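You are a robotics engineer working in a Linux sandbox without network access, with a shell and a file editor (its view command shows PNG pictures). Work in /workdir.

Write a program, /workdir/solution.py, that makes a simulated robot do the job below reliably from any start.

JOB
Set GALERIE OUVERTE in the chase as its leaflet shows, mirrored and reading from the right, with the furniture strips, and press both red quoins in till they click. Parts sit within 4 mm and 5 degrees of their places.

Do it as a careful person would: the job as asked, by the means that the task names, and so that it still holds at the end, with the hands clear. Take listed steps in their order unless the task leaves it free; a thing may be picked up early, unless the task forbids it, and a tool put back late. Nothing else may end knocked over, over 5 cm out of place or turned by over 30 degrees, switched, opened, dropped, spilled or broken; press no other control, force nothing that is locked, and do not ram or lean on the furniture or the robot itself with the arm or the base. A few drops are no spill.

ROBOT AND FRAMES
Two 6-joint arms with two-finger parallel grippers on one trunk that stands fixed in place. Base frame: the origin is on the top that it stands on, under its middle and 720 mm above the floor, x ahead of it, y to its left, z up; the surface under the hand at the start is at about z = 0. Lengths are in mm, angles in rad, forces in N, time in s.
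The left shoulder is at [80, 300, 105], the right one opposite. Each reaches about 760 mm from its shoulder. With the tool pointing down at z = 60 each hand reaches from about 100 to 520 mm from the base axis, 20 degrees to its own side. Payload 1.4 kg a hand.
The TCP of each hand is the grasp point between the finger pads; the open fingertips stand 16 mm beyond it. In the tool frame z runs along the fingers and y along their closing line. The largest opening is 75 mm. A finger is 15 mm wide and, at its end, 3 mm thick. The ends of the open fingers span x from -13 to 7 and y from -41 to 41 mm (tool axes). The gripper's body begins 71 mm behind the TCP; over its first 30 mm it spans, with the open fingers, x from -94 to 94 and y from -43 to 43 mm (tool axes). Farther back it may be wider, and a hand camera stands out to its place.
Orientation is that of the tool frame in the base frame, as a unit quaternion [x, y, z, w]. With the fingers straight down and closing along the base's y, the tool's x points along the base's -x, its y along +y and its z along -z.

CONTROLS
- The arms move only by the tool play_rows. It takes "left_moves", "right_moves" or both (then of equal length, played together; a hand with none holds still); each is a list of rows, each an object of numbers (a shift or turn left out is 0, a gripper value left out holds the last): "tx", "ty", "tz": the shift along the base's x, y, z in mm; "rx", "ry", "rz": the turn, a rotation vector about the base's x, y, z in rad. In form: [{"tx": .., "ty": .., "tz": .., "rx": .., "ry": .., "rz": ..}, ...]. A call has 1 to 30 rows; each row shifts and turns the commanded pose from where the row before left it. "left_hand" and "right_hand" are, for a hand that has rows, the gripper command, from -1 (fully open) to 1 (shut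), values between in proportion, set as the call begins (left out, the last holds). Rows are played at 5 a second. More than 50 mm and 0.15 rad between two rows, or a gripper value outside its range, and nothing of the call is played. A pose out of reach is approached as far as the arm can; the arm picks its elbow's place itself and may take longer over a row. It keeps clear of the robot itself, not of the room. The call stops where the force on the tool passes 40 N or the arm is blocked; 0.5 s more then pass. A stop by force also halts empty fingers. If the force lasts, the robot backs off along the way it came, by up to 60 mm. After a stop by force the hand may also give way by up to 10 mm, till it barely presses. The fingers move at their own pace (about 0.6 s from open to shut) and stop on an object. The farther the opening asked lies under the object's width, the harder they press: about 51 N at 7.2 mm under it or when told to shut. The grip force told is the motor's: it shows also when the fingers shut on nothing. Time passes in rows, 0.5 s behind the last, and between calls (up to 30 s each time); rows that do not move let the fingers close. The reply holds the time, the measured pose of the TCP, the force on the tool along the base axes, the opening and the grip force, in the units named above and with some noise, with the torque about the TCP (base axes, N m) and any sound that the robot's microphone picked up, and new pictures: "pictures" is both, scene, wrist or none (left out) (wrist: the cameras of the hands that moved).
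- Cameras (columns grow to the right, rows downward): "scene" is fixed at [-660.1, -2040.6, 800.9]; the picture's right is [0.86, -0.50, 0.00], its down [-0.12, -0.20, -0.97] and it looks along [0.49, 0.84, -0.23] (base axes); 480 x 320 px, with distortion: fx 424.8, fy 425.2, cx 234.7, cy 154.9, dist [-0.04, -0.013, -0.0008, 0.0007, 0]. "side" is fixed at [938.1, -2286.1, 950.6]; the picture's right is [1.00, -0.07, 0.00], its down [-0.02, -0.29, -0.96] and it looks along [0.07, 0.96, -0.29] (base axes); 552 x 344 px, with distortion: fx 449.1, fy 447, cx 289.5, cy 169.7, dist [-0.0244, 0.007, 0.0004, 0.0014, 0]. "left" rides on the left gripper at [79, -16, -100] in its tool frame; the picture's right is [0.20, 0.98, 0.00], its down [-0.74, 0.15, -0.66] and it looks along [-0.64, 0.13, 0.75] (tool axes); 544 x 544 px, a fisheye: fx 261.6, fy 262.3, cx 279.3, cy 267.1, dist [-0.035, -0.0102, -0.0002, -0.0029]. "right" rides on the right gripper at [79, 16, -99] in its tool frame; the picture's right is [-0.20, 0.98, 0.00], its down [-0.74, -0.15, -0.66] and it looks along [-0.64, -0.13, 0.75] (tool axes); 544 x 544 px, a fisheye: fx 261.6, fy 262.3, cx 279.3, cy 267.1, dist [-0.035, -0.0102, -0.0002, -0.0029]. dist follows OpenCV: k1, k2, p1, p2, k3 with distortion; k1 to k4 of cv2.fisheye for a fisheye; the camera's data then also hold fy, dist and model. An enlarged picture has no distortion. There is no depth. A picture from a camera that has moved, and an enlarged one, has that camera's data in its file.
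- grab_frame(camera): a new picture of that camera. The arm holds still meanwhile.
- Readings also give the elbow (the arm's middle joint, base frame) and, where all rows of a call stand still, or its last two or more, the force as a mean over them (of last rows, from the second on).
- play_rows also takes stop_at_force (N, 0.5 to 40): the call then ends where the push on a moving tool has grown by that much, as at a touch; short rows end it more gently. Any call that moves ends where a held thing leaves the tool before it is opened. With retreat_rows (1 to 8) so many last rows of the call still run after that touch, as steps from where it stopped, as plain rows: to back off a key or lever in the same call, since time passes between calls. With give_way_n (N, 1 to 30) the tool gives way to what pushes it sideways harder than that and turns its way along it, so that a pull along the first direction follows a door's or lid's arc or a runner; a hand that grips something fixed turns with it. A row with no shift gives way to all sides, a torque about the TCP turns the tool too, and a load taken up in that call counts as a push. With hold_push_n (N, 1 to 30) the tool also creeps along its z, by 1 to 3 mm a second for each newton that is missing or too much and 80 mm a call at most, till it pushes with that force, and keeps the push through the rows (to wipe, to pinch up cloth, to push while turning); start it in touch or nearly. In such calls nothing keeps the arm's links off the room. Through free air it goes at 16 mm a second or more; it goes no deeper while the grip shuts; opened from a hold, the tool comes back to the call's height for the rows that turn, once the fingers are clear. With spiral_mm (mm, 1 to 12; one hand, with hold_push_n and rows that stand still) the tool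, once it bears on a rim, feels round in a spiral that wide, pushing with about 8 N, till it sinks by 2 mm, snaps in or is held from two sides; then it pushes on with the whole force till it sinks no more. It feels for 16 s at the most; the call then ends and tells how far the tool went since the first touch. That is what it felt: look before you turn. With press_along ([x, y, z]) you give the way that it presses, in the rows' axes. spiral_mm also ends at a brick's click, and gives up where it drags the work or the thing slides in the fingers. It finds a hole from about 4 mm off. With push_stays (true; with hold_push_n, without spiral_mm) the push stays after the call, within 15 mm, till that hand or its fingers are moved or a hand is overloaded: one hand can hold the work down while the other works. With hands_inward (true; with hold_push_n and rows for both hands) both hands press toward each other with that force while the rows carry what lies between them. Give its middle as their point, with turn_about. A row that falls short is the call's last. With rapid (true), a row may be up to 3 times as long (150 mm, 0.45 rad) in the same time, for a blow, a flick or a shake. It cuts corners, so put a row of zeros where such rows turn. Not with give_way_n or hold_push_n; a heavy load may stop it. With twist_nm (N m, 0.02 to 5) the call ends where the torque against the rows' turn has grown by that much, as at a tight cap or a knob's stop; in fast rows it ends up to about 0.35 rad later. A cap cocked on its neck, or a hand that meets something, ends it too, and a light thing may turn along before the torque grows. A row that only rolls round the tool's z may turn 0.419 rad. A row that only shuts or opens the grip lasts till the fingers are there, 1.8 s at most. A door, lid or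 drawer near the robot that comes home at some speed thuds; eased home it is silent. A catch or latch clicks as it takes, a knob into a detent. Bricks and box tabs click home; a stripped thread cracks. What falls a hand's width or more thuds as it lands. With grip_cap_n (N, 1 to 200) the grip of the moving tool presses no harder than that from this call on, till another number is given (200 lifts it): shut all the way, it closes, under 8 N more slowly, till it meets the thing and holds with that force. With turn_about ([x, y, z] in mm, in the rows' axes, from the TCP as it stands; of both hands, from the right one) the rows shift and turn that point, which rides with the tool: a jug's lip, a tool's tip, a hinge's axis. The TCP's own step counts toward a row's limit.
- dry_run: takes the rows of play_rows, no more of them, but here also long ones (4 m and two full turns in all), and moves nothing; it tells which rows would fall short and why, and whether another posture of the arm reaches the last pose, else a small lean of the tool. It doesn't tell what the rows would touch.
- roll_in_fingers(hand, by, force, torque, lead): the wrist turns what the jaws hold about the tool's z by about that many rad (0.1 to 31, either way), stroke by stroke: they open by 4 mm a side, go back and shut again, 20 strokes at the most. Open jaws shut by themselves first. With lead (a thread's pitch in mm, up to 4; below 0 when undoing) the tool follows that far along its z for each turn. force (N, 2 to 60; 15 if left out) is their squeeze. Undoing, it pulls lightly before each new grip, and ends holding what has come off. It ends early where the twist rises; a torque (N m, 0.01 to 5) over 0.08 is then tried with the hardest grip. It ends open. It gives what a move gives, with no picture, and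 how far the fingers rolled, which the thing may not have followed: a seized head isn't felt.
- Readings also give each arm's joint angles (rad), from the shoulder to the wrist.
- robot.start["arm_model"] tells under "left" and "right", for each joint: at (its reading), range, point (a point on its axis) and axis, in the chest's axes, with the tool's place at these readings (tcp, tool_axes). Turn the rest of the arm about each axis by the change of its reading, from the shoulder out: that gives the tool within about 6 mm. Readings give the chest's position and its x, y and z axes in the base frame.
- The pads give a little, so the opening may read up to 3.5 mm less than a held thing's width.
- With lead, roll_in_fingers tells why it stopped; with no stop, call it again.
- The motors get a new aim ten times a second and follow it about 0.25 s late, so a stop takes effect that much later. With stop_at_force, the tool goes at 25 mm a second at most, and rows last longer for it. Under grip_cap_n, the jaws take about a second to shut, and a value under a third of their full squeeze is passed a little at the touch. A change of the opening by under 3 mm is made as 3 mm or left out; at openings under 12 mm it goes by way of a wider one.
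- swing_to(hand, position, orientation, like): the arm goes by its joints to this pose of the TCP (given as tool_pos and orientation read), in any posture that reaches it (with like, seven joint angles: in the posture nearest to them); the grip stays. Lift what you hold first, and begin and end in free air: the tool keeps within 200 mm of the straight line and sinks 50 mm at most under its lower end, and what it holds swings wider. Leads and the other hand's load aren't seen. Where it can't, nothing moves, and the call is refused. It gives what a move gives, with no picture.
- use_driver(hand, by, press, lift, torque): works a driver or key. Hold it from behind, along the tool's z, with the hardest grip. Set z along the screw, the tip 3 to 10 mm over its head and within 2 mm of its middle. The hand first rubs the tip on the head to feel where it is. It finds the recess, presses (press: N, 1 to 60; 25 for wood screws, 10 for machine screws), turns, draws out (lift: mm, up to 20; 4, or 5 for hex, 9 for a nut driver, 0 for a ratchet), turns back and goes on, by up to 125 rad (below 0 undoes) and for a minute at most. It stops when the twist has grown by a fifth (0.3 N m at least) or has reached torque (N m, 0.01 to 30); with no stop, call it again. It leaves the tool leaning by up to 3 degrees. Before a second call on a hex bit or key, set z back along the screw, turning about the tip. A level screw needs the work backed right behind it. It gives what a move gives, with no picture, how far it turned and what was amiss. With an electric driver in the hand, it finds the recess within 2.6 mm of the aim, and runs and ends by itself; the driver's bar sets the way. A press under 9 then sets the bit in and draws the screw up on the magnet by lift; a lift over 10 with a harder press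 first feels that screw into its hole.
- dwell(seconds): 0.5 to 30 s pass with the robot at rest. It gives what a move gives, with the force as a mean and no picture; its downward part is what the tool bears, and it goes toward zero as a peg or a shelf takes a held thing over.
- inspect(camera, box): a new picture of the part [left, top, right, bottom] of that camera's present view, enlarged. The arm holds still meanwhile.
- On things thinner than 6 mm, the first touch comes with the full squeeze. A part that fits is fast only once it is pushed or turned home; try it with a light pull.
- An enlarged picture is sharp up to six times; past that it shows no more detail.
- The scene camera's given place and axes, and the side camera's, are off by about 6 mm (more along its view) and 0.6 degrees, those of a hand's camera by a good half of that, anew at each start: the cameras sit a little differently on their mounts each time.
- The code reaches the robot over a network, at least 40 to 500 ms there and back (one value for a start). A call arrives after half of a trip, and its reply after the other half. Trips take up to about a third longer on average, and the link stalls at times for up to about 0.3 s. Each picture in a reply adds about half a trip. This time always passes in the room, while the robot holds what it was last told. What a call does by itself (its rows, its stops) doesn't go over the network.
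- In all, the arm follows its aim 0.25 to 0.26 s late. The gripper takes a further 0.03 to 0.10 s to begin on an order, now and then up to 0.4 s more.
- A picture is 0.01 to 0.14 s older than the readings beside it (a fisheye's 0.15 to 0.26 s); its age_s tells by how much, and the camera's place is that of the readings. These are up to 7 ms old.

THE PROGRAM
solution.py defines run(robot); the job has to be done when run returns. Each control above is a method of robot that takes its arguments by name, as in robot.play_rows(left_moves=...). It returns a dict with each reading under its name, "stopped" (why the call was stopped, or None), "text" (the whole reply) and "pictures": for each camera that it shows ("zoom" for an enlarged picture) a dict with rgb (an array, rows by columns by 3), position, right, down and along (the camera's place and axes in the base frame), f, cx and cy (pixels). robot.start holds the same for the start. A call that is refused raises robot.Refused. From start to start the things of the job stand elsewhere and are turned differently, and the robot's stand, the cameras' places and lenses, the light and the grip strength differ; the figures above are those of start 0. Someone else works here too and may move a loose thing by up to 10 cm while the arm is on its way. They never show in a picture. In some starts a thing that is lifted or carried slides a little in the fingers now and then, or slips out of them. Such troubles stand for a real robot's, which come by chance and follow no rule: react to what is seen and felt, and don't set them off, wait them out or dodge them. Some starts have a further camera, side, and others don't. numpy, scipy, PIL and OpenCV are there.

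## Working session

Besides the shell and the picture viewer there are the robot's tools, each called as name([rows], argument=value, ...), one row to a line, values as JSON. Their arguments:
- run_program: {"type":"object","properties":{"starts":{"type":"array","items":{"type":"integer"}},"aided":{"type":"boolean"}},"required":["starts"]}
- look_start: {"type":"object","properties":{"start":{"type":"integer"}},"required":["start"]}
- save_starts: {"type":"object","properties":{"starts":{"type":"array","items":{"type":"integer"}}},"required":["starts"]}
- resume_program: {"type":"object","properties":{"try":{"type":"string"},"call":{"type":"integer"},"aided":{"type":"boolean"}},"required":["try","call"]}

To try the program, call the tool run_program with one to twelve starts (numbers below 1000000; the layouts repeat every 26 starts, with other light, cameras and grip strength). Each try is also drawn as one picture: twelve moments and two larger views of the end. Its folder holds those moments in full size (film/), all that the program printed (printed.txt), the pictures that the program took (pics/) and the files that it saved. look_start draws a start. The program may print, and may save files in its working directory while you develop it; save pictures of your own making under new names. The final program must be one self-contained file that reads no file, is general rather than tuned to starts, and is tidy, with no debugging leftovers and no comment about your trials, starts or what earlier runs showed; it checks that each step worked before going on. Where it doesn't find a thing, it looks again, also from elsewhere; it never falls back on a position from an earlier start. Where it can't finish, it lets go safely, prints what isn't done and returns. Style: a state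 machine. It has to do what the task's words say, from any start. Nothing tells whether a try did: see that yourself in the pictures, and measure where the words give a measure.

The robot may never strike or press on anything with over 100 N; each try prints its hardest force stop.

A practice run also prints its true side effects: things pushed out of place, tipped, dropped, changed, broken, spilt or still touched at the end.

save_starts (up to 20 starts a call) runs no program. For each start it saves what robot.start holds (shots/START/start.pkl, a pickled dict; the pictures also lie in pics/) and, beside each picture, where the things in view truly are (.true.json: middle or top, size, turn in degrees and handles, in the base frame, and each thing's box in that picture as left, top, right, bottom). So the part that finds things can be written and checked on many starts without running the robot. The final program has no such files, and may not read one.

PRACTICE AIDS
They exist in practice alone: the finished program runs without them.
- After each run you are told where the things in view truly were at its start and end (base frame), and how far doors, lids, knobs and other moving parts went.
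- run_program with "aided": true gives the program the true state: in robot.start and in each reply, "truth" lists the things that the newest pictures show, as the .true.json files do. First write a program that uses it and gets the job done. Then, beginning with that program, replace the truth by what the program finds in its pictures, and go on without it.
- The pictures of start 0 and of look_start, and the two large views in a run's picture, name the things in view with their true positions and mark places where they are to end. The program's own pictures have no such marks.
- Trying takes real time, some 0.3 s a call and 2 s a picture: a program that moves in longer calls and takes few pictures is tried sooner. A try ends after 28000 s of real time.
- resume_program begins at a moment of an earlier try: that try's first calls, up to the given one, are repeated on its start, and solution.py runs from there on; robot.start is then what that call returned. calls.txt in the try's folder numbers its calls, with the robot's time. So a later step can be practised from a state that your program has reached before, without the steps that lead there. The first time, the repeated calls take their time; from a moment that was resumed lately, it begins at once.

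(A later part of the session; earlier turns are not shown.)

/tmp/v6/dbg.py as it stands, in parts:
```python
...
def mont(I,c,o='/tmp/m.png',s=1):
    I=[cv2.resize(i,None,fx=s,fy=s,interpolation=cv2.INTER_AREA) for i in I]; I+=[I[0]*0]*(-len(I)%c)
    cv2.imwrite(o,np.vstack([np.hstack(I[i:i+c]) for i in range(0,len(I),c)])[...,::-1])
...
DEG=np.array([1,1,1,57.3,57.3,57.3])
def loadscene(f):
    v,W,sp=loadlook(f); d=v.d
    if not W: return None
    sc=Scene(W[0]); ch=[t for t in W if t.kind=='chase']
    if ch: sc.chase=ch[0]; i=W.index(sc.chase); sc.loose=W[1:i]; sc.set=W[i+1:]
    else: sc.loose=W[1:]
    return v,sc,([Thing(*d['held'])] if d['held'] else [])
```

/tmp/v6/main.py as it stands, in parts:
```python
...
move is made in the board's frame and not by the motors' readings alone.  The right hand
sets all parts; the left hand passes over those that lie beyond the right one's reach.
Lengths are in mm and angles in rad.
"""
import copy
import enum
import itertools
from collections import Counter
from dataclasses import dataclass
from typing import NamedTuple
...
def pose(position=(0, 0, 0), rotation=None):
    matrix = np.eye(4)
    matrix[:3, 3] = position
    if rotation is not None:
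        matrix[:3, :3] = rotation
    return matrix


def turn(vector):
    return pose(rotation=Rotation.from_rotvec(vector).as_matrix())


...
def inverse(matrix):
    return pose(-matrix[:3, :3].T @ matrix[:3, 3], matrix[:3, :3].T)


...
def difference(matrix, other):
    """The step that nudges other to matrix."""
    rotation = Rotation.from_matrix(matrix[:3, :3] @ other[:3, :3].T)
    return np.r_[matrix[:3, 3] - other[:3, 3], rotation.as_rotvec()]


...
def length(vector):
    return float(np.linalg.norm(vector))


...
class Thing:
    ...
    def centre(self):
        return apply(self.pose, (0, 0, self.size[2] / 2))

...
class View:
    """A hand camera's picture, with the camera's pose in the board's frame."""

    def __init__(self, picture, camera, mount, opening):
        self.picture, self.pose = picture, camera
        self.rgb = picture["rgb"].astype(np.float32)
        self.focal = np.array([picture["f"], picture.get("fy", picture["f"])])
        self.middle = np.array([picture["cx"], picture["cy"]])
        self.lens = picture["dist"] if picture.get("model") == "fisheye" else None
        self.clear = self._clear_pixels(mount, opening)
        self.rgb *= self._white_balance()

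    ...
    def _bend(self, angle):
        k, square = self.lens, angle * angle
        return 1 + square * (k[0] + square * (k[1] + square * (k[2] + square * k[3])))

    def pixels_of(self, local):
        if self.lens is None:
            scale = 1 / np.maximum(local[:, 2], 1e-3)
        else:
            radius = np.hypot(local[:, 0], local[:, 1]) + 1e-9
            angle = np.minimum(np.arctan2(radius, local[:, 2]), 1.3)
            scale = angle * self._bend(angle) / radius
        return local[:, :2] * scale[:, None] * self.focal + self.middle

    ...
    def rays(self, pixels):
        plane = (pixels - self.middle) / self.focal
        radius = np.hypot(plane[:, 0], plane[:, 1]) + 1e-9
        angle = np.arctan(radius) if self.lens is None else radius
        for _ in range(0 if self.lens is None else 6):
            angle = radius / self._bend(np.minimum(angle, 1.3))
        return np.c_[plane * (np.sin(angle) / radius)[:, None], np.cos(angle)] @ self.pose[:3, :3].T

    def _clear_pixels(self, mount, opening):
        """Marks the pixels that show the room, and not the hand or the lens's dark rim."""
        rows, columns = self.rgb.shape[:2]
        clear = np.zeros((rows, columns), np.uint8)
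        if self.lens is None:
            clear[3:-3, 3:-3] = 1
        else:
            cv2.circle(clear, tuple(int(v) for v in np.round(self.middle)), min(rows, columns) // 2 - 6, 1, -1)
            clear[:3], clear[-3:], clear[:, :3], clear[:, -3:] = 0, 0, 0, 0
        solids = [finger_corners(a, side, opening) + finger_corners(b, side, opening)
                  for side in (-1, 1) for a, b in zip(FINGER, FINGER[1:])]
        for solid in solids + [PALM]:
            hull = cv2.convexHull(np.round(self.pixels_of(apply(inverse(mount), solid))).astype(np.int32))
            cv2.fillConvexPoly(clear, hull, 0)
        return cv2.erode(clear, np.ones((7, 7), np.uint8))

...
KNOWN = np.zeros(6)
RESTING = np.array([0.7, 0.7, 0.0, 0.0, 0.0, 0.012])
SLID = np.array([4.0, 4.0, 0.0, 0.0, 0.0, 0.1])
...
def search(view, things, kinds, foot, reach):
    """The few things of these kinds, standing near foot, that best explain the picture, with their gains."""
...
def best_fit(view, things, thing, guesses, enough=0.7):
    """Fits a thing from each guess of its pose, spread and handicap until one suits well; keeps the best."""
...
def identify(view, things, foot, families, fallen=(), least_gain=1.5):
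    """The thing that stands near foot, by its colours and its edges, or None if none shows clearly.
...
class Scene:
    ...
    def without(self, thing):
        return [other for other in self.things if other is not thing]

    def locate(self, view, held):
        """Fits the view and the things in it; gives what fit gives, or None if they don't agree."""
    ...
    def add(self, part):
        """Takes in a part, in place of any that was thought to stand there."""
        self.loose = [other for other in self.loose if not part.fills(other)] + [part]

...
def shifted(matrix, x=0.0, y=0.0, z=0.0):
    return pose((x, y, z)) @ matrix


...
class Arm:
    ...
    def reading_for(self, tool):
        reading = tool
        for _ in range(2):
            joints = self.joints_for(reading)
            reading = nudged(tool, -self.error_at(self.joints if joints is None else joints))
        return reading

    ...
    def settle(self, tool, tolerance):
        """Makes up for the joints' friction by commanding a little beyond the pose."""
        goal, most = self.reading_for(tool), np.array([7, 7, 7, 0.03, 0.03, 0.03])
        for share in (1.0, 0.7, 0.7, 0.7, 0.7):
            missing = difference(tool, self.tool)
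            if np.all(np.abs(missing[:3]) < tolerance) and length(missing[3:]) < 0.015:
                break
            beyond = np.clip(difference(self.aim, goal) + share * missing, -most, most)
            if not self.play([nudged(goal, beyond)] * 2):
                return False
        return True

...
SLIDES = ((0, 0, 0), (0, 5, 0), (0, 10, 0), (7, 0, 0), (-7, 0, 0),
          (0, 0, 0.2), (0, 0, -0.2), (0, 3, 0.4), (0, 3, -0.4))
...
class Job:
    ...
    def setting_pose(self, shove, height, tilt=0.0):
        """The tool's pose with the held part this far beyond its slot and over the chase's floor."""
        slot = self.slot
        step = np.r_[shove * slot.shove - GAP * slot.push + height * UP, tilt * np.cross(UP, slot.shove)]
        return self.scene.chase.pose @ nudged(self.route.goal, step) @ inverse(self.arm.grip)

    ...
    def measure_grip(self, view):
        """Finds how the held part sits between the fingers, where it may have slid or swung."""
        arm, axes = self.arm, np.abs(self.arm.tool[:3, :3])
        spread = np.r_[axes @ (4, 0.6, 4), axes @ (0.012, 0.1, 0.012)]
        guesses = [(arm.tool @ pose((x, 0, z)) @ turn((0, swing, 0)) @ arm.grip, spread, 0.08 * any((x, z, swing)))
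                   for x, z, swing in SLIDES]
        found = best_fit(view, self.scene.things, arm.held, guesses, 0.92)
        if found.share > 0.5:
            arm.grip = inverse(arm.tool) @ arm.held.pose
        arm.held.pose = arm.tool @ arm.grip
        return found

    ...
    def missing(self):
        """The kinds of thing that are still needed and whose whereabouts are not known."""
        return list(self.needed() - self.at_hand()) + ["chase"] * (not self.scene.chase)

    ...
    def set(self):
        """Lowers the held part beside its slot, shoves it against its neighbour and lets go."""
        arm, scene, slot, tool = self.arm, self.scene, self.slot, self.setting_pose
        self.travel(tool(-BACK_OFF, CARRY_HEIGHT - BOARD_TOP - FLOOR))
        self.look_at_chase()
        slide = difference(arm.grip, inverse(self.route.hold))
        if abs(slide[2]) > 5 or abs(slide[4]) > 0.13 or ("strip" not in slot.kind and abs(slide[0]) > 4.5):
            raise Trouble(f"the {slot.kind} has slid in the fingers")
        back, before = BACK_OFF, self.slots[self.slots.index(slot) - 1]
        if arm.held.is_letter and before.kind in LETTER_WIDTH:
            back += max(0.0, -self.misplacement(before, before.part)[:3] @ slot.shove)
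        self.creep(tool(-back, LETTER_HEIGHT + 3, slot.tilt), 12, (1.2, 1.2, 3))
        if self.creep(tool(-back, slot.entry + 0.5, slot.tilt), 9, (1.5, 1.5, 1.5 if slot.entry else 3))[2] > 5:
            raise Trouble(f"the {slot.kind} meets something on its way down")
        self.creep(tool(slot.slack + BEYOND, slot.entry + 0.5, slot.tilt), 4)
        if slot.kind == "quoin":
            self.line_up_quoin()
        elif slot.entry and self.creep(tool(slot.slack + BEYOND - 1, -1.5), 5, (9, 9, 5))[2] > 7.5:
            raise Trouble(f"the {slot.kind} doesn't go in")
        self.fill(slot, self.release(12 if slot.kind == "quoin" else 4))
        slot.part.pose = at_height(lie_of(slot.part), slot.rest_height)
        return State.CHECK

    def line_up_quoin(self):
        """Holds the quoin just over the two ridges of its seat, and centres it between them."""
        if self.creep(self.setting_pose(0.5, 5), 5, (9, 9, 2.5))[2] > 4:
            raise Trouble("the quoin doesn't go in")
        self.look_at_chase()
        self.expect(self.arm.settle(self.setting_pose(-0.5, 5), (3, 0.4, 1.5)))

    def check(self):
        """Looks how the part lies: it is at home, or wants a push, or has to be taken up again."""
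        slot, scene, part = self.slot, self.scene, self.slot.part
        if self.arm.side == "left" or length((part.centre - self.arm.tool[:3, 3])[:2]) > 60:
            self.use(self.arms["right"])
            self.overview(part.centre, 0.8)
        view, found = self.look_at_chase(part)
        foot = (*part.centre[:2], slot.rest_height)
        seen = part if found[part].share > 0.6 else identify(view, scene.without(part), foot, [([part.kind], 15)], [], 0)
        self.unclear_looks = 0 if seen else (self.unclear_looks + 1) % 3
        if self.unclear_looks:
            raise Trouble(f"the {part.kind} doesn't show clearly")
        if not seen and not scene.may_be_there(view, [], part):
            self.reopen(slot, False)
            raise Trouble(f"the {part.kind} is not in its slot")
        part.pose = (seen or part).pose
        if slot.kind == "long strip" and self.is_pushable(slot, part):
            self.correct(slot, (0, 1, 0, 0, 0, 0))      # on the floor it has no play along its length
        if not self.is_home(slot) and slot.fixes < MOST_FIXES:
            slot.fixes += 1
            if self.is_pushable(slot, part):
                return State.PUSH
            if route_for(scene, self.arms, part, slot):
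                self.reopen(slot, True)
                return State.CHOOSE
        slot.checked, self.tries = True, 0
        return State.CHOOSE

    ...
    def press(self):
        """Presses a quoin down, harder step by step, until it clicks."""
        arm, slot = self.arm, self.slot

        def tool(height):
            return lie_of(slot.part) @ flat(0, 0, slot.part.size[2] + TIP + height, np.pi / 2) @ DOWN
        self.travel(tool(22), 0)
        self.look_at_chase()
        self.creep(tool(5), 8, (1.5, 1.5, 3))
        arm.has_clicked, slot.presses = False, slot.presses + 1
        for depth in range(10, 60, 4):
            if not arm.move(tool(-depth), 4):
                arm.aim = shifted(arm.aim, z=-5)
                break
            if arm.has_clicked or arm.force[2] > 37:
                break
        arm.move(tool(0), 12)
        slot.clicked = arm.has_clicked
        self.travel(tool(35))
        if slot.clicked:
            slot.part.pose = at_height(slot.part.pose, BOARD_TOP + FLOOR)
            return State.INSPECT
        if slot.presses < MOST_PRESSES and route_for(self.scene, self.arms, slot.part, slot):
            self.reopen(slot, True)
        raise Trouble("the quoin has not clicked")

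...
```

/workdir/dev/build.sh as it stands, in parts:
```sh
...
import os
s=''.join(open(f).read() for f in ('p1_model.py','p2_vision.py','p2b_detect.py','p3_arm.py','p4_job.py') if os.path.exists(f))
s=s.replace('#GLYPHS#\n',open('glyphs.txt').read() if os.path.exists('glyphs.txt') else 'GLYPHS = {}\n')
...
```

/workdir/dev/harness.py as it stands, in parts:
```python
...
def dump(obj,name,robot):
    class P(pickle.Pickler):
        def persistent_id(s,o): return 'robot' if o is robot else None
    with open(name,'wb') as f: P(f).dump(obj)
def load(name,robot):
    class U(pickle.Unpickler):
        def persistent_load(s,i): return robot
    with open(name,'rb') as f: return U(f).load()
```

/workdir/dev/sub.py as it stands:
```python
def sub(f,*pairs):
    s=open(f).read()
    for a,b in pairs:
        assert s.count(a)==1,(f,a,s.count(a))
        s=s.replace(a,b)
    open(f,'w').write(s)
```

```bash
cd /workdir/dev; python3 - <<'EOF'
import re,numpy as np
T=open('../runs/031_start3106/log.txt').read(); st=''
for l in T.split('\n'):
    if l.startswith('=='): st=l
    m=re.search(r'look c(\d+).*innov \[(.*?)\]',l)
    if m:
        v=np.array(m[2].split(),float)
        if np.abs(v[:3]).max()>2.2: print(st,m[1],v)
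    m=re.search(r'creep .* F \[(.*?)\]',l)
    if m and np.abs(np.array(m[1].split(),float)[:2]).max()>8: print('   ',st,l[:130])
EOF
grep -A12 "SET c4[89].*'E', 15" ../runs/031_start3106/log.txt | cut -c1-150 | head -20
```

```text
    == PICK c110 t243 ('A', 2)     creep  c116(2) r err [-0.6 -0.3  0.1  0.  -0.1 -0.1] aim-rd [ 1.2  0.8 -3.9] F [-5.5 -8.7 -1.6] w 64.4
    == PICK c579 t1059 ('quoin', 17)     creep  c583(2) r err [-0.5 -0.8 -0.5 -0.1  0.1 -0.4] aim-rd [ 1.   2.  -2.7] F [-11.2   0.6  -3.2] w 72.3
== CHECK c626 t1138 ('quoin', 18) 627 [-7.8  1.4 -0.3 -0.1 -0.3  1.6]
== INSPECT c627 t1138  630 [-2.   2.4  0.6 -0.1 -0.3  0.5]
== PRESS c630 t1142 ('quoin', 17) 632 [-4.  -0.3 -1.4  0.2 -0.4  1. ]
== INSPECT c642 t1165 ('quoin', 17) 644 [-5.8  3.2  0.5 -0.2 -0.3  1.4]
== PRESS c644 t1168 ('quoin', 18) 646 [-5.7 -0.1 -1.  -0.  -0.5  1. ]
== INSPECT c656 t1191 ('quoin', 18) 658 [-5.1  3.   0.5 -0.2 -0.2  1.1]
== SET c497 t920 ('E', 15)
    travel c499(2) r err [-1.1 -0.7  1.1 -0.2  0.1 -0.1] aim-rd [ 0.9  0.6 -1. ] F [5.  7.3 0.7] w 41.2
  look c500 n 1382 0.95 innov [-0.7  0.1  0.1 -0.2  0.2  0.1] 0.7s low: []
     held E [85.25  0.72  0.68] [ 2.7  0.1 -3.1  0.3  3.6  0.1]
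SET: the E has slid in the fingers
== RECOVER c500 t924 ('E', 15)
== PUT_ASIDE c500 t924 ('E', 15)
    travel c501(1) r err [ 2.4  0.7  3.1 -0.1 -0.5 -0.2] aim-rd [-2.1 -0.6 -2.7] F [-0.9 -2.5 -1.1] w 41.2
  look c502 n 916 0.92 innov [ 1.  -1.1 -0.   0.2 -0.2 -0. ] 0.5s low: []
     held E [71.    0.82  0.71] [-3.8 -0.2  3.1 -0.1 -2.7 -0. ]
    creep  c504(2) r err [ 0.4 -1.1 -0.7 -0.1 -0.   0. ] aim-rd [-0.4  1.1 -4.3] F [-0.7 -2.4  1.1] w 41.2
== CHOOSE c506 t935 
== INSPECT c506 t935 ('E', 15)
```

```bash
cd /workdir/runs; awk '/== SET c610/,/== PRESS c644/' 031_start3106/log.txt | cut -c1-170; cd ../dev; python3 - <<'EOF'
from dbg import *
import glob
fs=sorted(glob.glob('../runs/031_start3106/v6[123]*.jpg')); print([f[-8:] for f in fs])
mont([cv2.imread(f)[...,::-1] for f in fs[:4]],2,s=0.6)
EOF
```

```text
== SET c610 t1111 ('quoin', 18)
    travel c612(2) r err [ 0.  -0.3 -0.2 -0.2 -0.  -0. ] aim-rd [-0.   0.3  0.1] F [-0.9 -2.5 -1.5] w 49.2
  look c613 n 1378 0.90 innov [ 0.5  0.1  0.1  0.  -0.1 -0. ] 2.2s low: []
     held quoin [70.    0.7   0.68] [ 0.1 -0.1 -0.9  0.3  1.6 -0.2]
    creep  c614(1) r err [-0.7 -0.9  0.7 -0.5 -0.5 -0.3] aim-rd [ 0.6  1.  -0.7] F [-0.5  0.6 -0.6] w 49.2
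    creep  c616(2) r err [-0.2 -0.4  0.3 -0.4 -0.   0.2] aim-rd [ 0.   1.1 -4.5] F [-0.3 -0.3  3. ] w 49.2
    creep  c617(1) r err [-3.8 -2.1  0.  -0.5  0.3 -0.2] aim-rd [ 3.8  2.2 -0.1] F [-2.9 -0.8 -0.9] w 49.2
    creep  c618(1) r err [-1.7 -0.7  0.4 -0.5  0.3  0. ] aim-rd [ 1.7  0.7 -0.5] F [2.3 0.7 0.7] w 49.2
  look c619 n 1250 0.86 innov [ 0.   0.2 -0.1 -0.   0.3  0. ] 0.7s low: []
     held quoin [65.    0.71  0.71] [ 0.1 -0.  -0.2 -0.1 -0.2  0. ]
== CHECK c626 t1138 ('quoin', 18)
  look c627 n 1527 0.80 innov [-7.8  1.4 -0.3 -0.1 -0.3  1.6] 0.6s low: ['board 224 0.21']
     unsure quoin [92.  1.  1.] [-0.1  0.   0.  -0.  -0.  -0. ]
   off slot [-1.6 -0.2  2.2  0.  -0.   0. ]
== CHOOSE c627 t1138 
== INSPECT c627 t1138 
    travel c629(2) r err [-0.1 -2.1  3.  -0.5 -0.5 -0.3] aim-rd [ 0.1  1.9 -2.7] F [-0.7 -0.5 -1.2] w 74.9
  look c630 n 1953 0.88 innov [-2.   2.4  0.6 -0.1 -0.3  0.5] 0.7s low: ['board 145 0.37']
   INSPECT [] worst [2.  1.  2.2 0.  0.  0.8]
== PRESS c630 t1142 ('quoin', 17)
    travel c631(1) r err [-0.7 -0.3  2.1  0.1  0.  -0.2] aim-rd [ 0.6  0.3 -1.8] F [3.  1.9 1.5] w 0.0
  look c632 n 1101 0.84 innov [-4.  -0.3 -1.4  0.2 -0.4  1. ] 0.5s low: ['board 103 0.58', 'R 42 0.49']
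    creep  c634(2) r err [ 0.7 -0.8 -0.5 -0.2  0.   0. ] aim-rd [ 1.3  0.8 -2.9] F [-2.1 -2.1 -2.7] w 0.0
   !! call 639 heard: snap [-1.0, 2.2, 23.8]
    travel c642(2) r err [ 1.6 -1.8  0.4 -0.2 -0.2  0.1] aim-rd [-1.3  1.6 -0.3] F [-0.4 -1.2 -1.4] w 0.0
== INSPECT c642 t1165 ('quoin', 17)
    travel c643(1) r err [-1.   0.2 -0.1  0.2  0.1  0.7] aim-rd [ 0.9 -0.2  0.1] F [-1.9 -1.4 -0.7] w 74.2
  look c644 n 1906 0.87 innov [-5.8  3.2  0.5 -0.2 -0.3  1.4] 0.7s low: ['board 150 0.38']
   INSPECT [] worst [1.8 1.1 2.2 0.  0.  1. ]
== PRESS c644 t1168 ('quoin', 18)
['v613.jpg', 'v619.jpg', 'v627.jpg', 'v630.jpg', 'v632.jpg']
```

View /tmp/m.png

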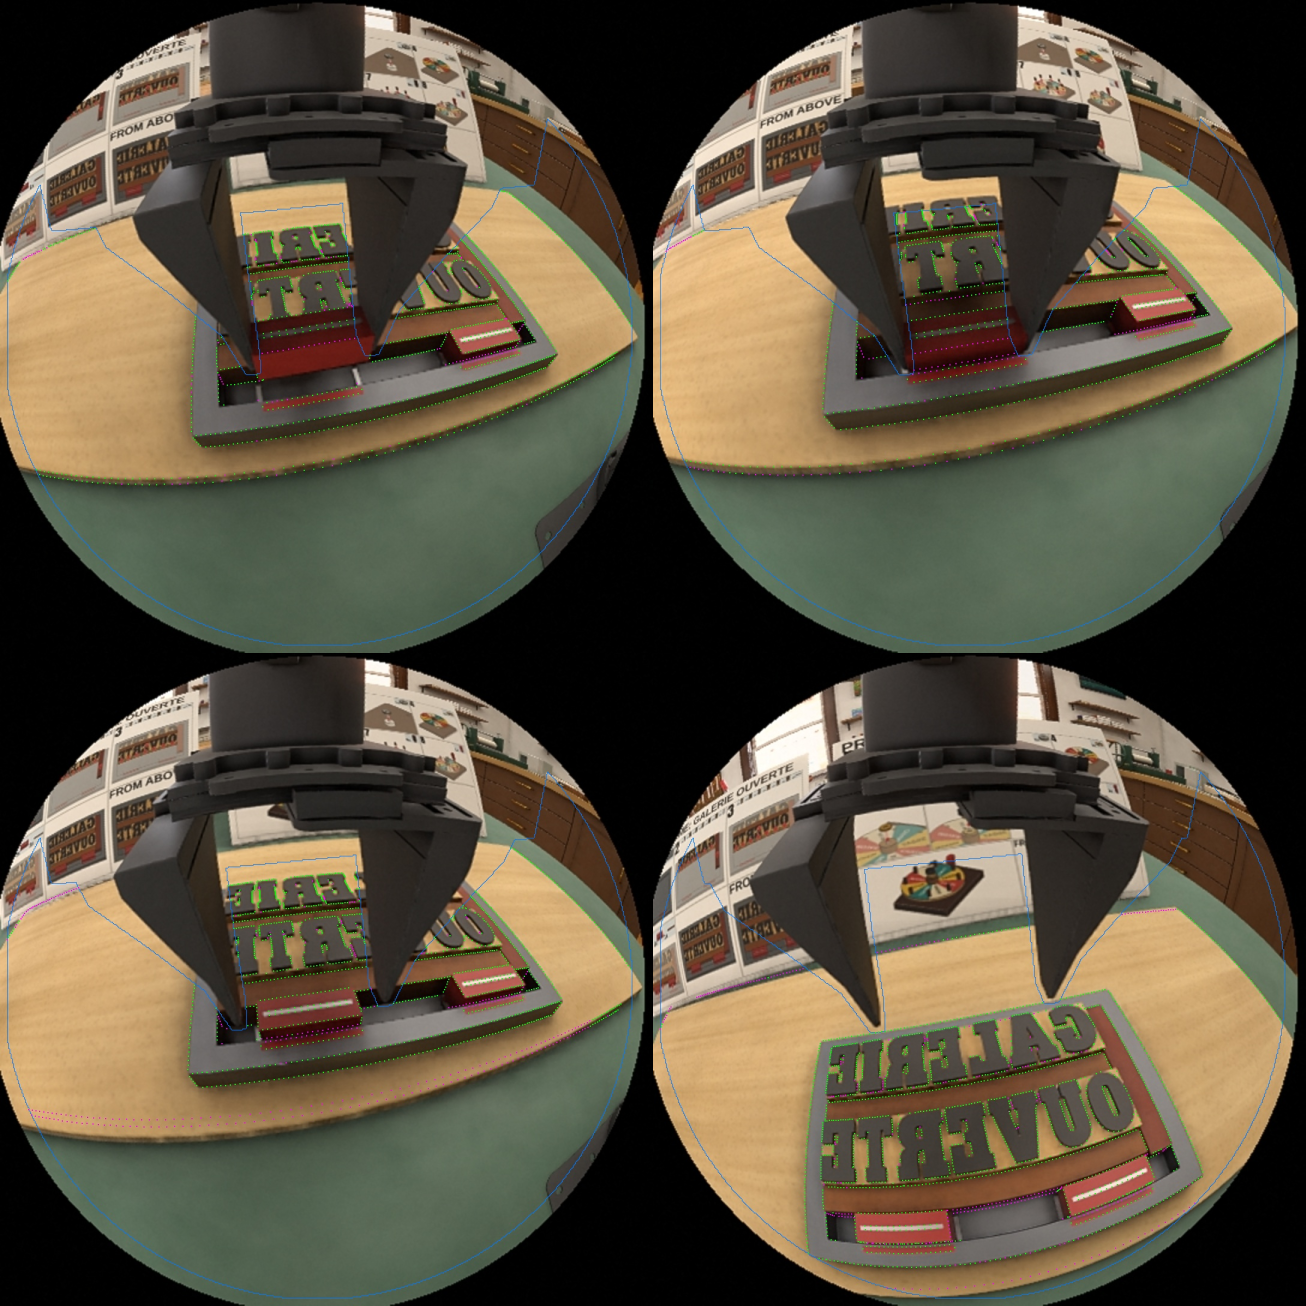

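```bash
cd /workdir/dev; python3 - <<'EOF'
import re,glob,numpy as np
np.set_printoptions(precision=2,suppress=True,linewidth=200)
R={}
for f in sorted(glob.glob('../runs/028_*/log.txt')+glob.glob('../runs/031_*/log.txt')):
    T=open(f).read()
    for m in re.finditer(r'== (SET|PUT_ASIDE) c\d+[^\n]*\n(?:    [^\n]*\n|   !![^\n]*\n)*  look c(\d+)[^\n]*\n +held (.*?) \[(.*?)\] \[(.*?)\]',T):
        R.setdefault((m[3]),[]).append((f[8:21],int(m[2]),np.array(m[4].split(),float),np.array(m[5].split(),float)))
for k,v in R.items():
    a=np.array([x[3] for x in v]); s=np.array([x[2] for x in v])
    print(k[:6].ljust(6),len(v),'med',np.median(a,0)[[0,2,4]],'p90',np.percentile(np.abs(a),90,axis=0)[[0,2,4]],'max',np.abs(a).max(0)[[0,2,4]],'share p10 %.2f med %.2f'%(np.percentile(s[:,1],10),np.median(s[:,1])), 'n>2mm',(np.abs(a[:,[0,2]]).max(1)>2).sum())
EOF
```

```text
short  51 med [-0.4  0.1  0.4] p90 [1.4 2.  1.1] max [2.5 4.  4.7] share p10 0.82 med 0.92 n>2mm 6
G      24 med [ 0.15 -0.9   0.35] p90 [0.7  1.57 0.6 ] max [0.8 1.8 0.7] share p10 0.85 med 0.89 n>2mm 0
A      50 med [-0.2   0.    0.95] p90 [1.11 1.31 2.  ] max [2.4 6.6 3.1] share p10 0.65 med 0.85 n>2mm 2
L      24 med [-0.25 -0.25  0.7 ] p90 [1.27 0.9  1.07] max [1.3 1.6 1.2] share p10 0.78 med 0.84 n>2mm 0
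E      149 med [-0.5  0.3  1. ] p90 [1.82 2.   2.1 ] max [3.8 3.2 6.9] share p10 0.72 med 0.85 n>2mm 21
R      74 med [ 0.15 -0.6   0.3 ] p90 [1.07 2.4  1.  ] max [2.1 3.2 1.3] share p10 0.68 med 0.79 n>2mm 12
I      32 med [-0.35  0.25  1.6 ] p90 [1.2  1.49 2.28] max [1.7 1.9 3. ] share p10 0.71 med 0.83 n>2mm 0
long s 73 med [-0.7  1.3 -0.4] p90 [1.3  2.66 1.08] max [1.9 3.8 4.4] share p10 0.75 med 0.86 n>2mm 15
O      24 med [-0.6 -0.2  0. ] p90 [1.17 0.61 0.4 ] max [1.2 0.7 0.6] share p10 0.86 med 0.93 n>2mm 0
U      48 med [ 0.05 -0.6   0.9 ] p90 [0.83 1.23 1.3 ] max [1.4 2.2 1.6] share p10 0.73 med 0.82 n>2mm 1
V      48 med [-0.5  0.3  0.8] p90 [1.13 1.16 1.83] max [1.7 2.8 2.4] share p10 0.76 med 0.85 n>2mm 3
T      24 med [-1.2  0.8  1.9] p90 [1.64 1.1  2.27] max [2.6 2.  2.6] share p10 0.84 med 0.90 n>2mm 2
quoin  49 med [-0.7  0.3  0.7] p90 [1.52 1.1  1.42] max [2.  1.5 4. ] share p10 0.70 med 0.75 n>2mm 0
```

```bash
cd /workdir/dev; cat > t_grip.py <<'EOF'
from dbg import *
import glob,re,sys
out=[]
for d in sorted(sum((glob.glob('../runs/'+p) for p in sys.argv[2:]),[])):
    T=open(d+'/log.txt').read()
    for m in re.finditer(r'== (SET|PUT_ASIDE) c\d+[^\n]*\n(?:    [^\n]*\n|   !![^\n]*\n)*  look c(\d+)',T):
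        n=int(m[2]); v,sc,held=loadscene(d+'/l%03d.pkl'%n); h=held[0]
        grip=inverse(v.pose@inverse(v.d['mount']))@h.pose
        if not sc.locate(v,held): continue
        tool=v.pose@inverse(v.d['mount']); ax=np.abs(tool[:3,:3]); row=[]
        for sp in ((0.1,0.1,0.1,0.002,0.002,0.002),(0.3,0.3,0.3,0.005,0.005,0.005),(4,.6,4,.012,.1,.012)):
            f=best_fit(v,sc.things,h,[(tool@grip,np.r_[ax@sp[:3],ax@sp[3:]],0)])
            row.append(np.r_[(f.share+f.both_ways)/2,(difference(inverse(tool)@h.pose,grip)*DEG)[[0,2,4]]])
        out.append((d[8:],n,h.kind,np.array(row)))
pickle.dump(out,open(sys.argv[1],'wb'))
EOF
export OMP_NUM_THREADS=1 OPENBLAS_NUM_THREADS=1; (python3 t_grip.py /tmp/g1.pkl '031_*' & python3 t_grip.py /tmp/g2.pkl '028_*' '024_start18'; wait); python3 - <<'EOF'
import pickle,numpy as np
np.set_printoptions(precision=2,suppress=True,linewidth=200)
o=pickle.load(open('/tmp/g1.pkl','rb'))+pickle.load(open('/tmp/g2.pkl','rb'))
A=np.array([x[3] for x in o]); print(len(A))
for i in range(3): print(i,'score pct',np.percentile(A[:,i,0],(1,10,50)),'|d| p50',np.percentile(np.abs(A[:,i,1:]),50,axis=0),'p90',np.percentile(np.abs(A[:,i,1:]),90,axis=0),'p99',np.percentile(np.abs(A[:,i,1:]),99,axis=0))
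g=A[:,2,0]-A[:,1,0]; print('gain',np.percentile(g,(10,50,75,90,97)))
for j in np.argsort(-np.abs(A[:,2,1:3]).max(1))[:16]: print(o[j][:3],A[j,0],A[j,1],A[j,2])
EOF
```

```text
709
0 score pct [0.04 0.11 0.59] |d| p50 [0.05 0.03 0.03] p90 [0.15 0.1  0.07] p99 [0.23 0.15 0.11]
1 score pct [0.1  0.58 0.78] |d| p50 [0.27 0.15 0.15] p90 [0.74 0.44 0.3 ] p99 [1.09 0.74 0.45]
2 score pct [0.52 0.67 0.83] |d| p50 [0.62 0.65 0.75] p90 [1.43 1.82 1.77] p99 [2.47 3.23 3.09]
gain [-0.05  0.01  0.06  0.17  0.44]
('031_start3103', 126, 'A') [ 0.06  0.    0.   -0.  ] [ 0.06  0.01  0.01 -0.  ] [ 0.98 -0.22  6.59 -3.08]
('031_start3105', 546, 'long strip') [ 0.72 -0.01 -0.01 -0.01] [ 0.73 -0.1   0.    0.  ] [ 0.88 -0.18  3.84 -4.36]
('031_start3106', 502, 'E') [ 0.54 -0.01 -0.    0.  ] [ 0.53 -0.02 -0.01 -0.01] [ 0.76 -3.84  3.12 -2.7 ]
('031_start3111', 559, 'long strip') [ 0.48 -0.    0.03 -0.  ] [ 0.81 -0.74  0.19 -0.15] [ 0.87 -0.44  3.67 -0.09]
('028_start20', 504, 'long strip') [ 0.53 -0.03  0.01 -0.  ] [ 0.88 -0.6   0.09 -0.03] [ 0.9  -0.22  3.46 -0.5 ]
('028_start203', 528, 'long strip') [ 0.37 -0.    0.04  0.01] [ 0.62 -0.    0.19 -0.07] [ 0.8  -0.95  3.35 -0.46]
('031_start3102', 61, 'short strip') [ 0.76 -0.09 -0.01 -0.02] [ 0.84 -0.36  0.16 -0.03] [ 0.99 -0.79  3.29  0.65]
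('031_start3105', 43, 'short strip') [ 0.6  -0.03  0.    0.03] [ 0.62 -0.33  0.01  0.13] [ 0.9  -0.91  3.27  0.7 ]
('028_start206', 386, 'E') [ 0.27 -0.03 -0.03  0.02] [ 0.6  -0.44 -0.3   0.13] [ 0.65  0.74 -3.24 -0.79]
('024_start18', 440, 'R') [ 0.39 -0.08 -0.06  0.04] [ 0.6  -0.41 -0.25  0.27] [ 0.63  1.19 -3.21 -0.3 ]
('028_start23', 433, 'R') [ 0.15 -0.03 -0.02  0.01] [ 0.53 -0.5  -0.38  0.24] [ 0.62  1.11 -3.15  0.56]
('028_start202', 367, 'E') [ 0.49 -0.   -0.01  0.01] [ 0.65  0.   -0.04  0.05] [ 0.6   1.68 -3.14 -0.51]
('031_start3106', 500, 'E') [ 0.26  0.06  0.04 -0.01] [ 0.75 -0.71 -0.49  0.3 ] [ 0.7   2.71 -3.13  3.57]
('028_start206', 492, 'E') [ 0.27  0.08  0.05 -0.04] [ 0.39  0.28  0.11 -0.09] [ 0.68  2.49 -3.08 -0.9 ]
('028_start200', 432, 'R') [ 0.09  0.   -0.    0.  ] [ 0.67 -0.86 -0.54  0.4 ] [ 0.68  0.44 -3.05 -0.01]
('028_start201', 479, 'R') [ 0.68 -0.16 -0.1   0.08] [ 0.69 -0.28 -0.16  0.15] [ 0.73  1.05 -2.99 -0.62]
```

```bash
cd /workdir/dev; python3 - <<'EOF'
import glob,pickle,collections
c=collections.Counter()
for d in glob.glob('../runs/0[23]*'):
    for f in sorted(glob.glob(d+'/l0*.pkl'))[:3]:
        p=pickle.load(open(f,'rb'))
        if isinstance(p,dict) and 'pic' in p: c[p['pic'].get('model'),p['pic']['rgb'].shape,round(p['pic']['f'],-1)]+=1
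print(c)
from sub import sub
sub('p3_arm.py',
('''        goal, most = self.reading_for(tool), np.array([7, 7, 7, 0.03, 0.03, 0.03])
''','''        goal, most = self.reading_for(tool), np.array([7, 7, 7, 0.03, 0.03, 0.03])
        tolerance = np.r_[tolerance, 0.012, 0.012, 0.012]
'''),
('''            if np.all(np.abs(missing[:3]) < tolerance) and length(missing[3:]) < 0.015:
                break
''','''            if np.all(np.abs(missing) < tolerance):
                break
            missing[np.abs(missing) < 0.4 * tolerance] = 0
'''),
('''        """Makes up for the joints' friction by commanding a little beyond the pose."""''',
 '''        """Makes up for the joints' friction by commanding a little beyond the pose, along the axes that need it."""'''))
sub('p4_job.py',
("self.setting_pose(-0.5, 5), (3, 0.4, 1.5)))","self.setting_pose(-1, 5), (5, 0.4, 1.5)))"),
('''        spread = np.r_[axes @ (4, 0.6, 4), axes @ (0.012, 0.1, 0.012)]
        guesses = [(arm.tool @ pose((x, 0, z)) @ turn((0, swing, 0)) @ arm.grip, spread, 0.08 * any((x, z, swing)))
                   for x, z, swing in SLIDES]
        found = best_fit(view, self.scene.things, arm.held, guesses, 0.92)
''','''        loose = np.r_[axes @ (4, 0.6, 4), axes @ (0.012, 0.1, 0.012)]
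        guesses = [(arm.tool @ arm.grip, GRIPPED, 0.0)]
        guesses += [(arm.tool @ pose((x, 0, z)) @ turn((0, swing, 0)) @ arm.grip, loose,
                     0.16 if x or z or swing else 0.08) for x, z, swing in SLIDES]
        found = best_fit(view, self.scene.things, arm.held, guesses, 0.84)
'''))
sub('p2b_detect.py',("RESTING = np.array","GRIPPED = np.array([0.4, 0.4, 0.4, 0.006, 0.006, 0.006])\nRESTING = np.array"))
sub('p2_vision.py',
('''    """A hand camera's picture, with the camera's pose in the board's frame."""''','''    """A hand camera's fisheye picture, with the camera's pose in the board's frame."""'''),
('''        self.focal = np.array([picture["f"], picture.get("fy", picture["f"])])''','''        self.focal = np.array([picture["f"], picture["fy"]])'''),
('''        self.lens = picture["dist"] if picture.get("model") == "fisheye" else None''','''        self.lens = picture["dist"]'''),
('''        if self.lens is None:
            scale = 1 / np.maximum(local[:, 2], 1e-3)
        else:
            radius = np.hypot(local[:, 0], local[:, 1]) + 1e-9
            angle = np.minimum(np.arctan2(radius, local[:, 2]), 1.3)
            scale = angle * self._bend(angle) / radius
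''','''        radius = np.hypot(local[:, 0], local[:, 1]) + 1e-9
        angle = np.minimum(np.arctan2(radius, local[:, 2]), 1.3)
        scale = angle * self._bend(angle) / radius
'''),
('''        radius = np.hypot(plane[:, 0], plane[:, 1]) + 1e-9
        angle = np.arctan(radius) if self.lens is None else radius
        for _ in range(0 if self.lens is None else 6):
''','''        angle = radius = np.hypot(plane[:, 0], plane[:, 1]) + 1e-9
        for _ in range(6):
'''),
('''        if self.lens is None:
            clear[3:-3, 3:-3] = 1
        else:
            cv2.circle(clear, tuple(int(v) for v in np.round(self.middle)), min(rows, columns) // 2 - 6, 1, -1)
            clear[:3], clear[-3:], clear[:, :3], clear[:, -3:] = 0, 0, 0, 0
''','''        cv2.circle(clear, tuple(int(v) for v in np.round(self.middle)), min(rows, columns) // 2 - 6, 1, -1)
        clear[:3], clear[-3:], clear[:, :3], clear[:, -3:] = 0, 0, 0, 0
'''))
EOF
./build.sh; awk 'length>120{print FILENAME": "FNR": "length}' main.py; python3 - <<'EOF'
import ast,re,collections
src=open('/workdir/dev/main.py').read(); t=ast.parse(src)
names=set()
for n in ast.walk(t):
    if isinstance(n,(ast.FunctionDef,ast.ClassDef)): names.add(n.name)
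    if isinstance(n,ast.Name) and isinstance(n.ctx,ast.Store): names.add(n.id)
    if isinstance(n,ast.Attribute) and isinstance(n.ctx,ast.Store): names.add(n.attr)
    if isinstance(n,ast.arg): names.add(n.arg)
    if isinstance(n,ast.alias): names.add(n.name)
loads=collections.Counter([n.id for n in ast.walk(t) if isinstance(n,ast.Name) and isinstance(n.ctx,ast.Load)]+[n.attr for n in ast.walk(t) if isinstance(n,ast.Attribute) and isinstance(n.ctx,ast.Load)])
print('never loaded',[n for n in names if not loads[n]])
for f in ast.walk(t):
    if isinstance(f,ast.FunctionDef):
        st={n.id for n in ast.walk(f) if isinstance(n,ast.Name) and isinstance(n.ctx,ast.Store)}|{a.arg for a in f.args.args}
        ld={n.id for n in ast.walk(f) if isinstance(n,ast.Name) and isinstance(n.ctx,ast.Load)}
        u=st-ld-{'_','self'}
        if u: print(f.name,u)
EOF
head -c 1200 glyphs.txt; wc glyphs.txt
```

```text
Counter({('fisheye', (544, 544, 3), 260.0): 156})
main.py: 1679: 121
never loaded ['finish', '_', 'recover', 'numpy', 'check', '__init__', 'run', 'put_aside', 'pick', 'survey', 'press', 'choose', 'find_board', 'inspect']
set {'scene'}
# Outlines of the mirrored faces as x y pairs in tenths of a mm, with the ink on the left hand.
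GLYPHS = {
    "G": ["51 124 51 29 94 26 111 13 111 -12 94 -23 -92 -22 -107 -7 -107 14 -95 26 -69 29 -69 8 6 8 6 143 "
          "-67 143 -69 124 -171 124 -186 92 -196 54 -201 2 -197 -36 -180 -73 -151 -104 -109 -127 -60 -139 0 "
          "-143 62 -138 117 -124 151 -105 177 -77 196 -36 201 13 196 61 186 98 167 124"],
    "A": ["-113 138 -114 154 -201 154 -201 -2 -113 -2 -112 22 -74 17 -74 -35 -113 -39 -114 -17 -201 -17 "
          "-201 -154 -114 -154 -113 -137 201 -72 201 71",
          "91 -9 -17 -20 -17 7"],
    "L": ["118 43 117 11 -111 11 -111 38 -67 42 -67 116 -201 116 -201 -116 -115 -116 -113 -97 117 -97 117 "
          "-116 201 -116 201 43"],
    "E": ["47 109 47 35 117 35 117 1 37 1 36 28 -22 28 -22 1 -110 1 -110 35 -32 35 -32 109 -201 109 -201 "
          "-107 -113 -107 -112 -91 115 -91 117 -109 201 -109 201 109"],
    "R": ["201 25 197 62 184 89 156 109 124 119 79 121 38 118 8 105 -11 84 -17 98 -36 111 -67 118 -111 119 "
          "-112 135 -201 135 -201 22 -67 21 -44 16 -32 2 -29 -15 -111 -15 -112 7 -201 7 -201 -135 -112 -135 "
          "-111 -116 116 -116 117 -135 201 -13  28  496 2203 glyphs.txt
```

```bash
cd /workdir/dev; sed -n 1679p main.py; python3 - <<'EOF'
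from sub import sub
sub('p4_job.py',
("        arm, scene, slot, tool = self.arm, self.scene, self.slot, self.setting_pose\n","        arm, slot, tool = self.arm, self.slot, self.setting_pose\n"),
('''        foot = (*part.centre[:2], slot.rest_height)
        seen = part if found[part].share > 0.6 else identify(view, scene.without(part), foot, [([part.kind], 15)], [], 0)
''','''        seen, foot = part, (*part.centre[:2], slot.rest_height)
        if found[part].share <= 0.6:
            seen = identify(view, scene.without(part), foot, [([part.kind], 15)], least_gain=0)
'''),
("                arm.aim = shifted(arm.aim, z=-5)\n","                arm.aim = shifted(arm.aim, z=-5)    # after a stop, the command is the bent arm's reading\n"))
sub('p1_model.py',
('''sets all parts; the left hand passes over those that lie beyond the right one's reach.
Lengths''','''sets all parts; the left hand passes over those that lie beyond the right one's reach.

    FIND_BOARD -> SURVEY -> CHOOSE -> PICK -> PUT_ASIDE -> CHOOSE       a part is passed on
                            CHOOSE -> PICK -> SET -> CHECK <-> PUSH     a part is set
                            CHOOSE -> INSPECT <-> PRESS, then FINISH    the forme is locked

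A step that goes wrong leads through RECOVER back to CHOOSE.
Lengths'''))
EOF
./build.sh; awk 'length>120{print FILENAME": "FNR": "length}' main.py; python3 -c "import main"; python3 t_plan.py 3 | cut -c1-120; cp main.py main_v8.py; cmp stub.py ../solution.py
```

```text
        seen = part if found[part].share > 0.6 else identify(view, scene.without(part), foot, [([part.kind], 15)], [], 0)
3 [278.0, -143.0, 20.0] INSPECT 1.0s [l 312,27,89] short G [l 312,27,0] A L E R I E long  O [l 312,27,0] U [l 237,52,-45
```

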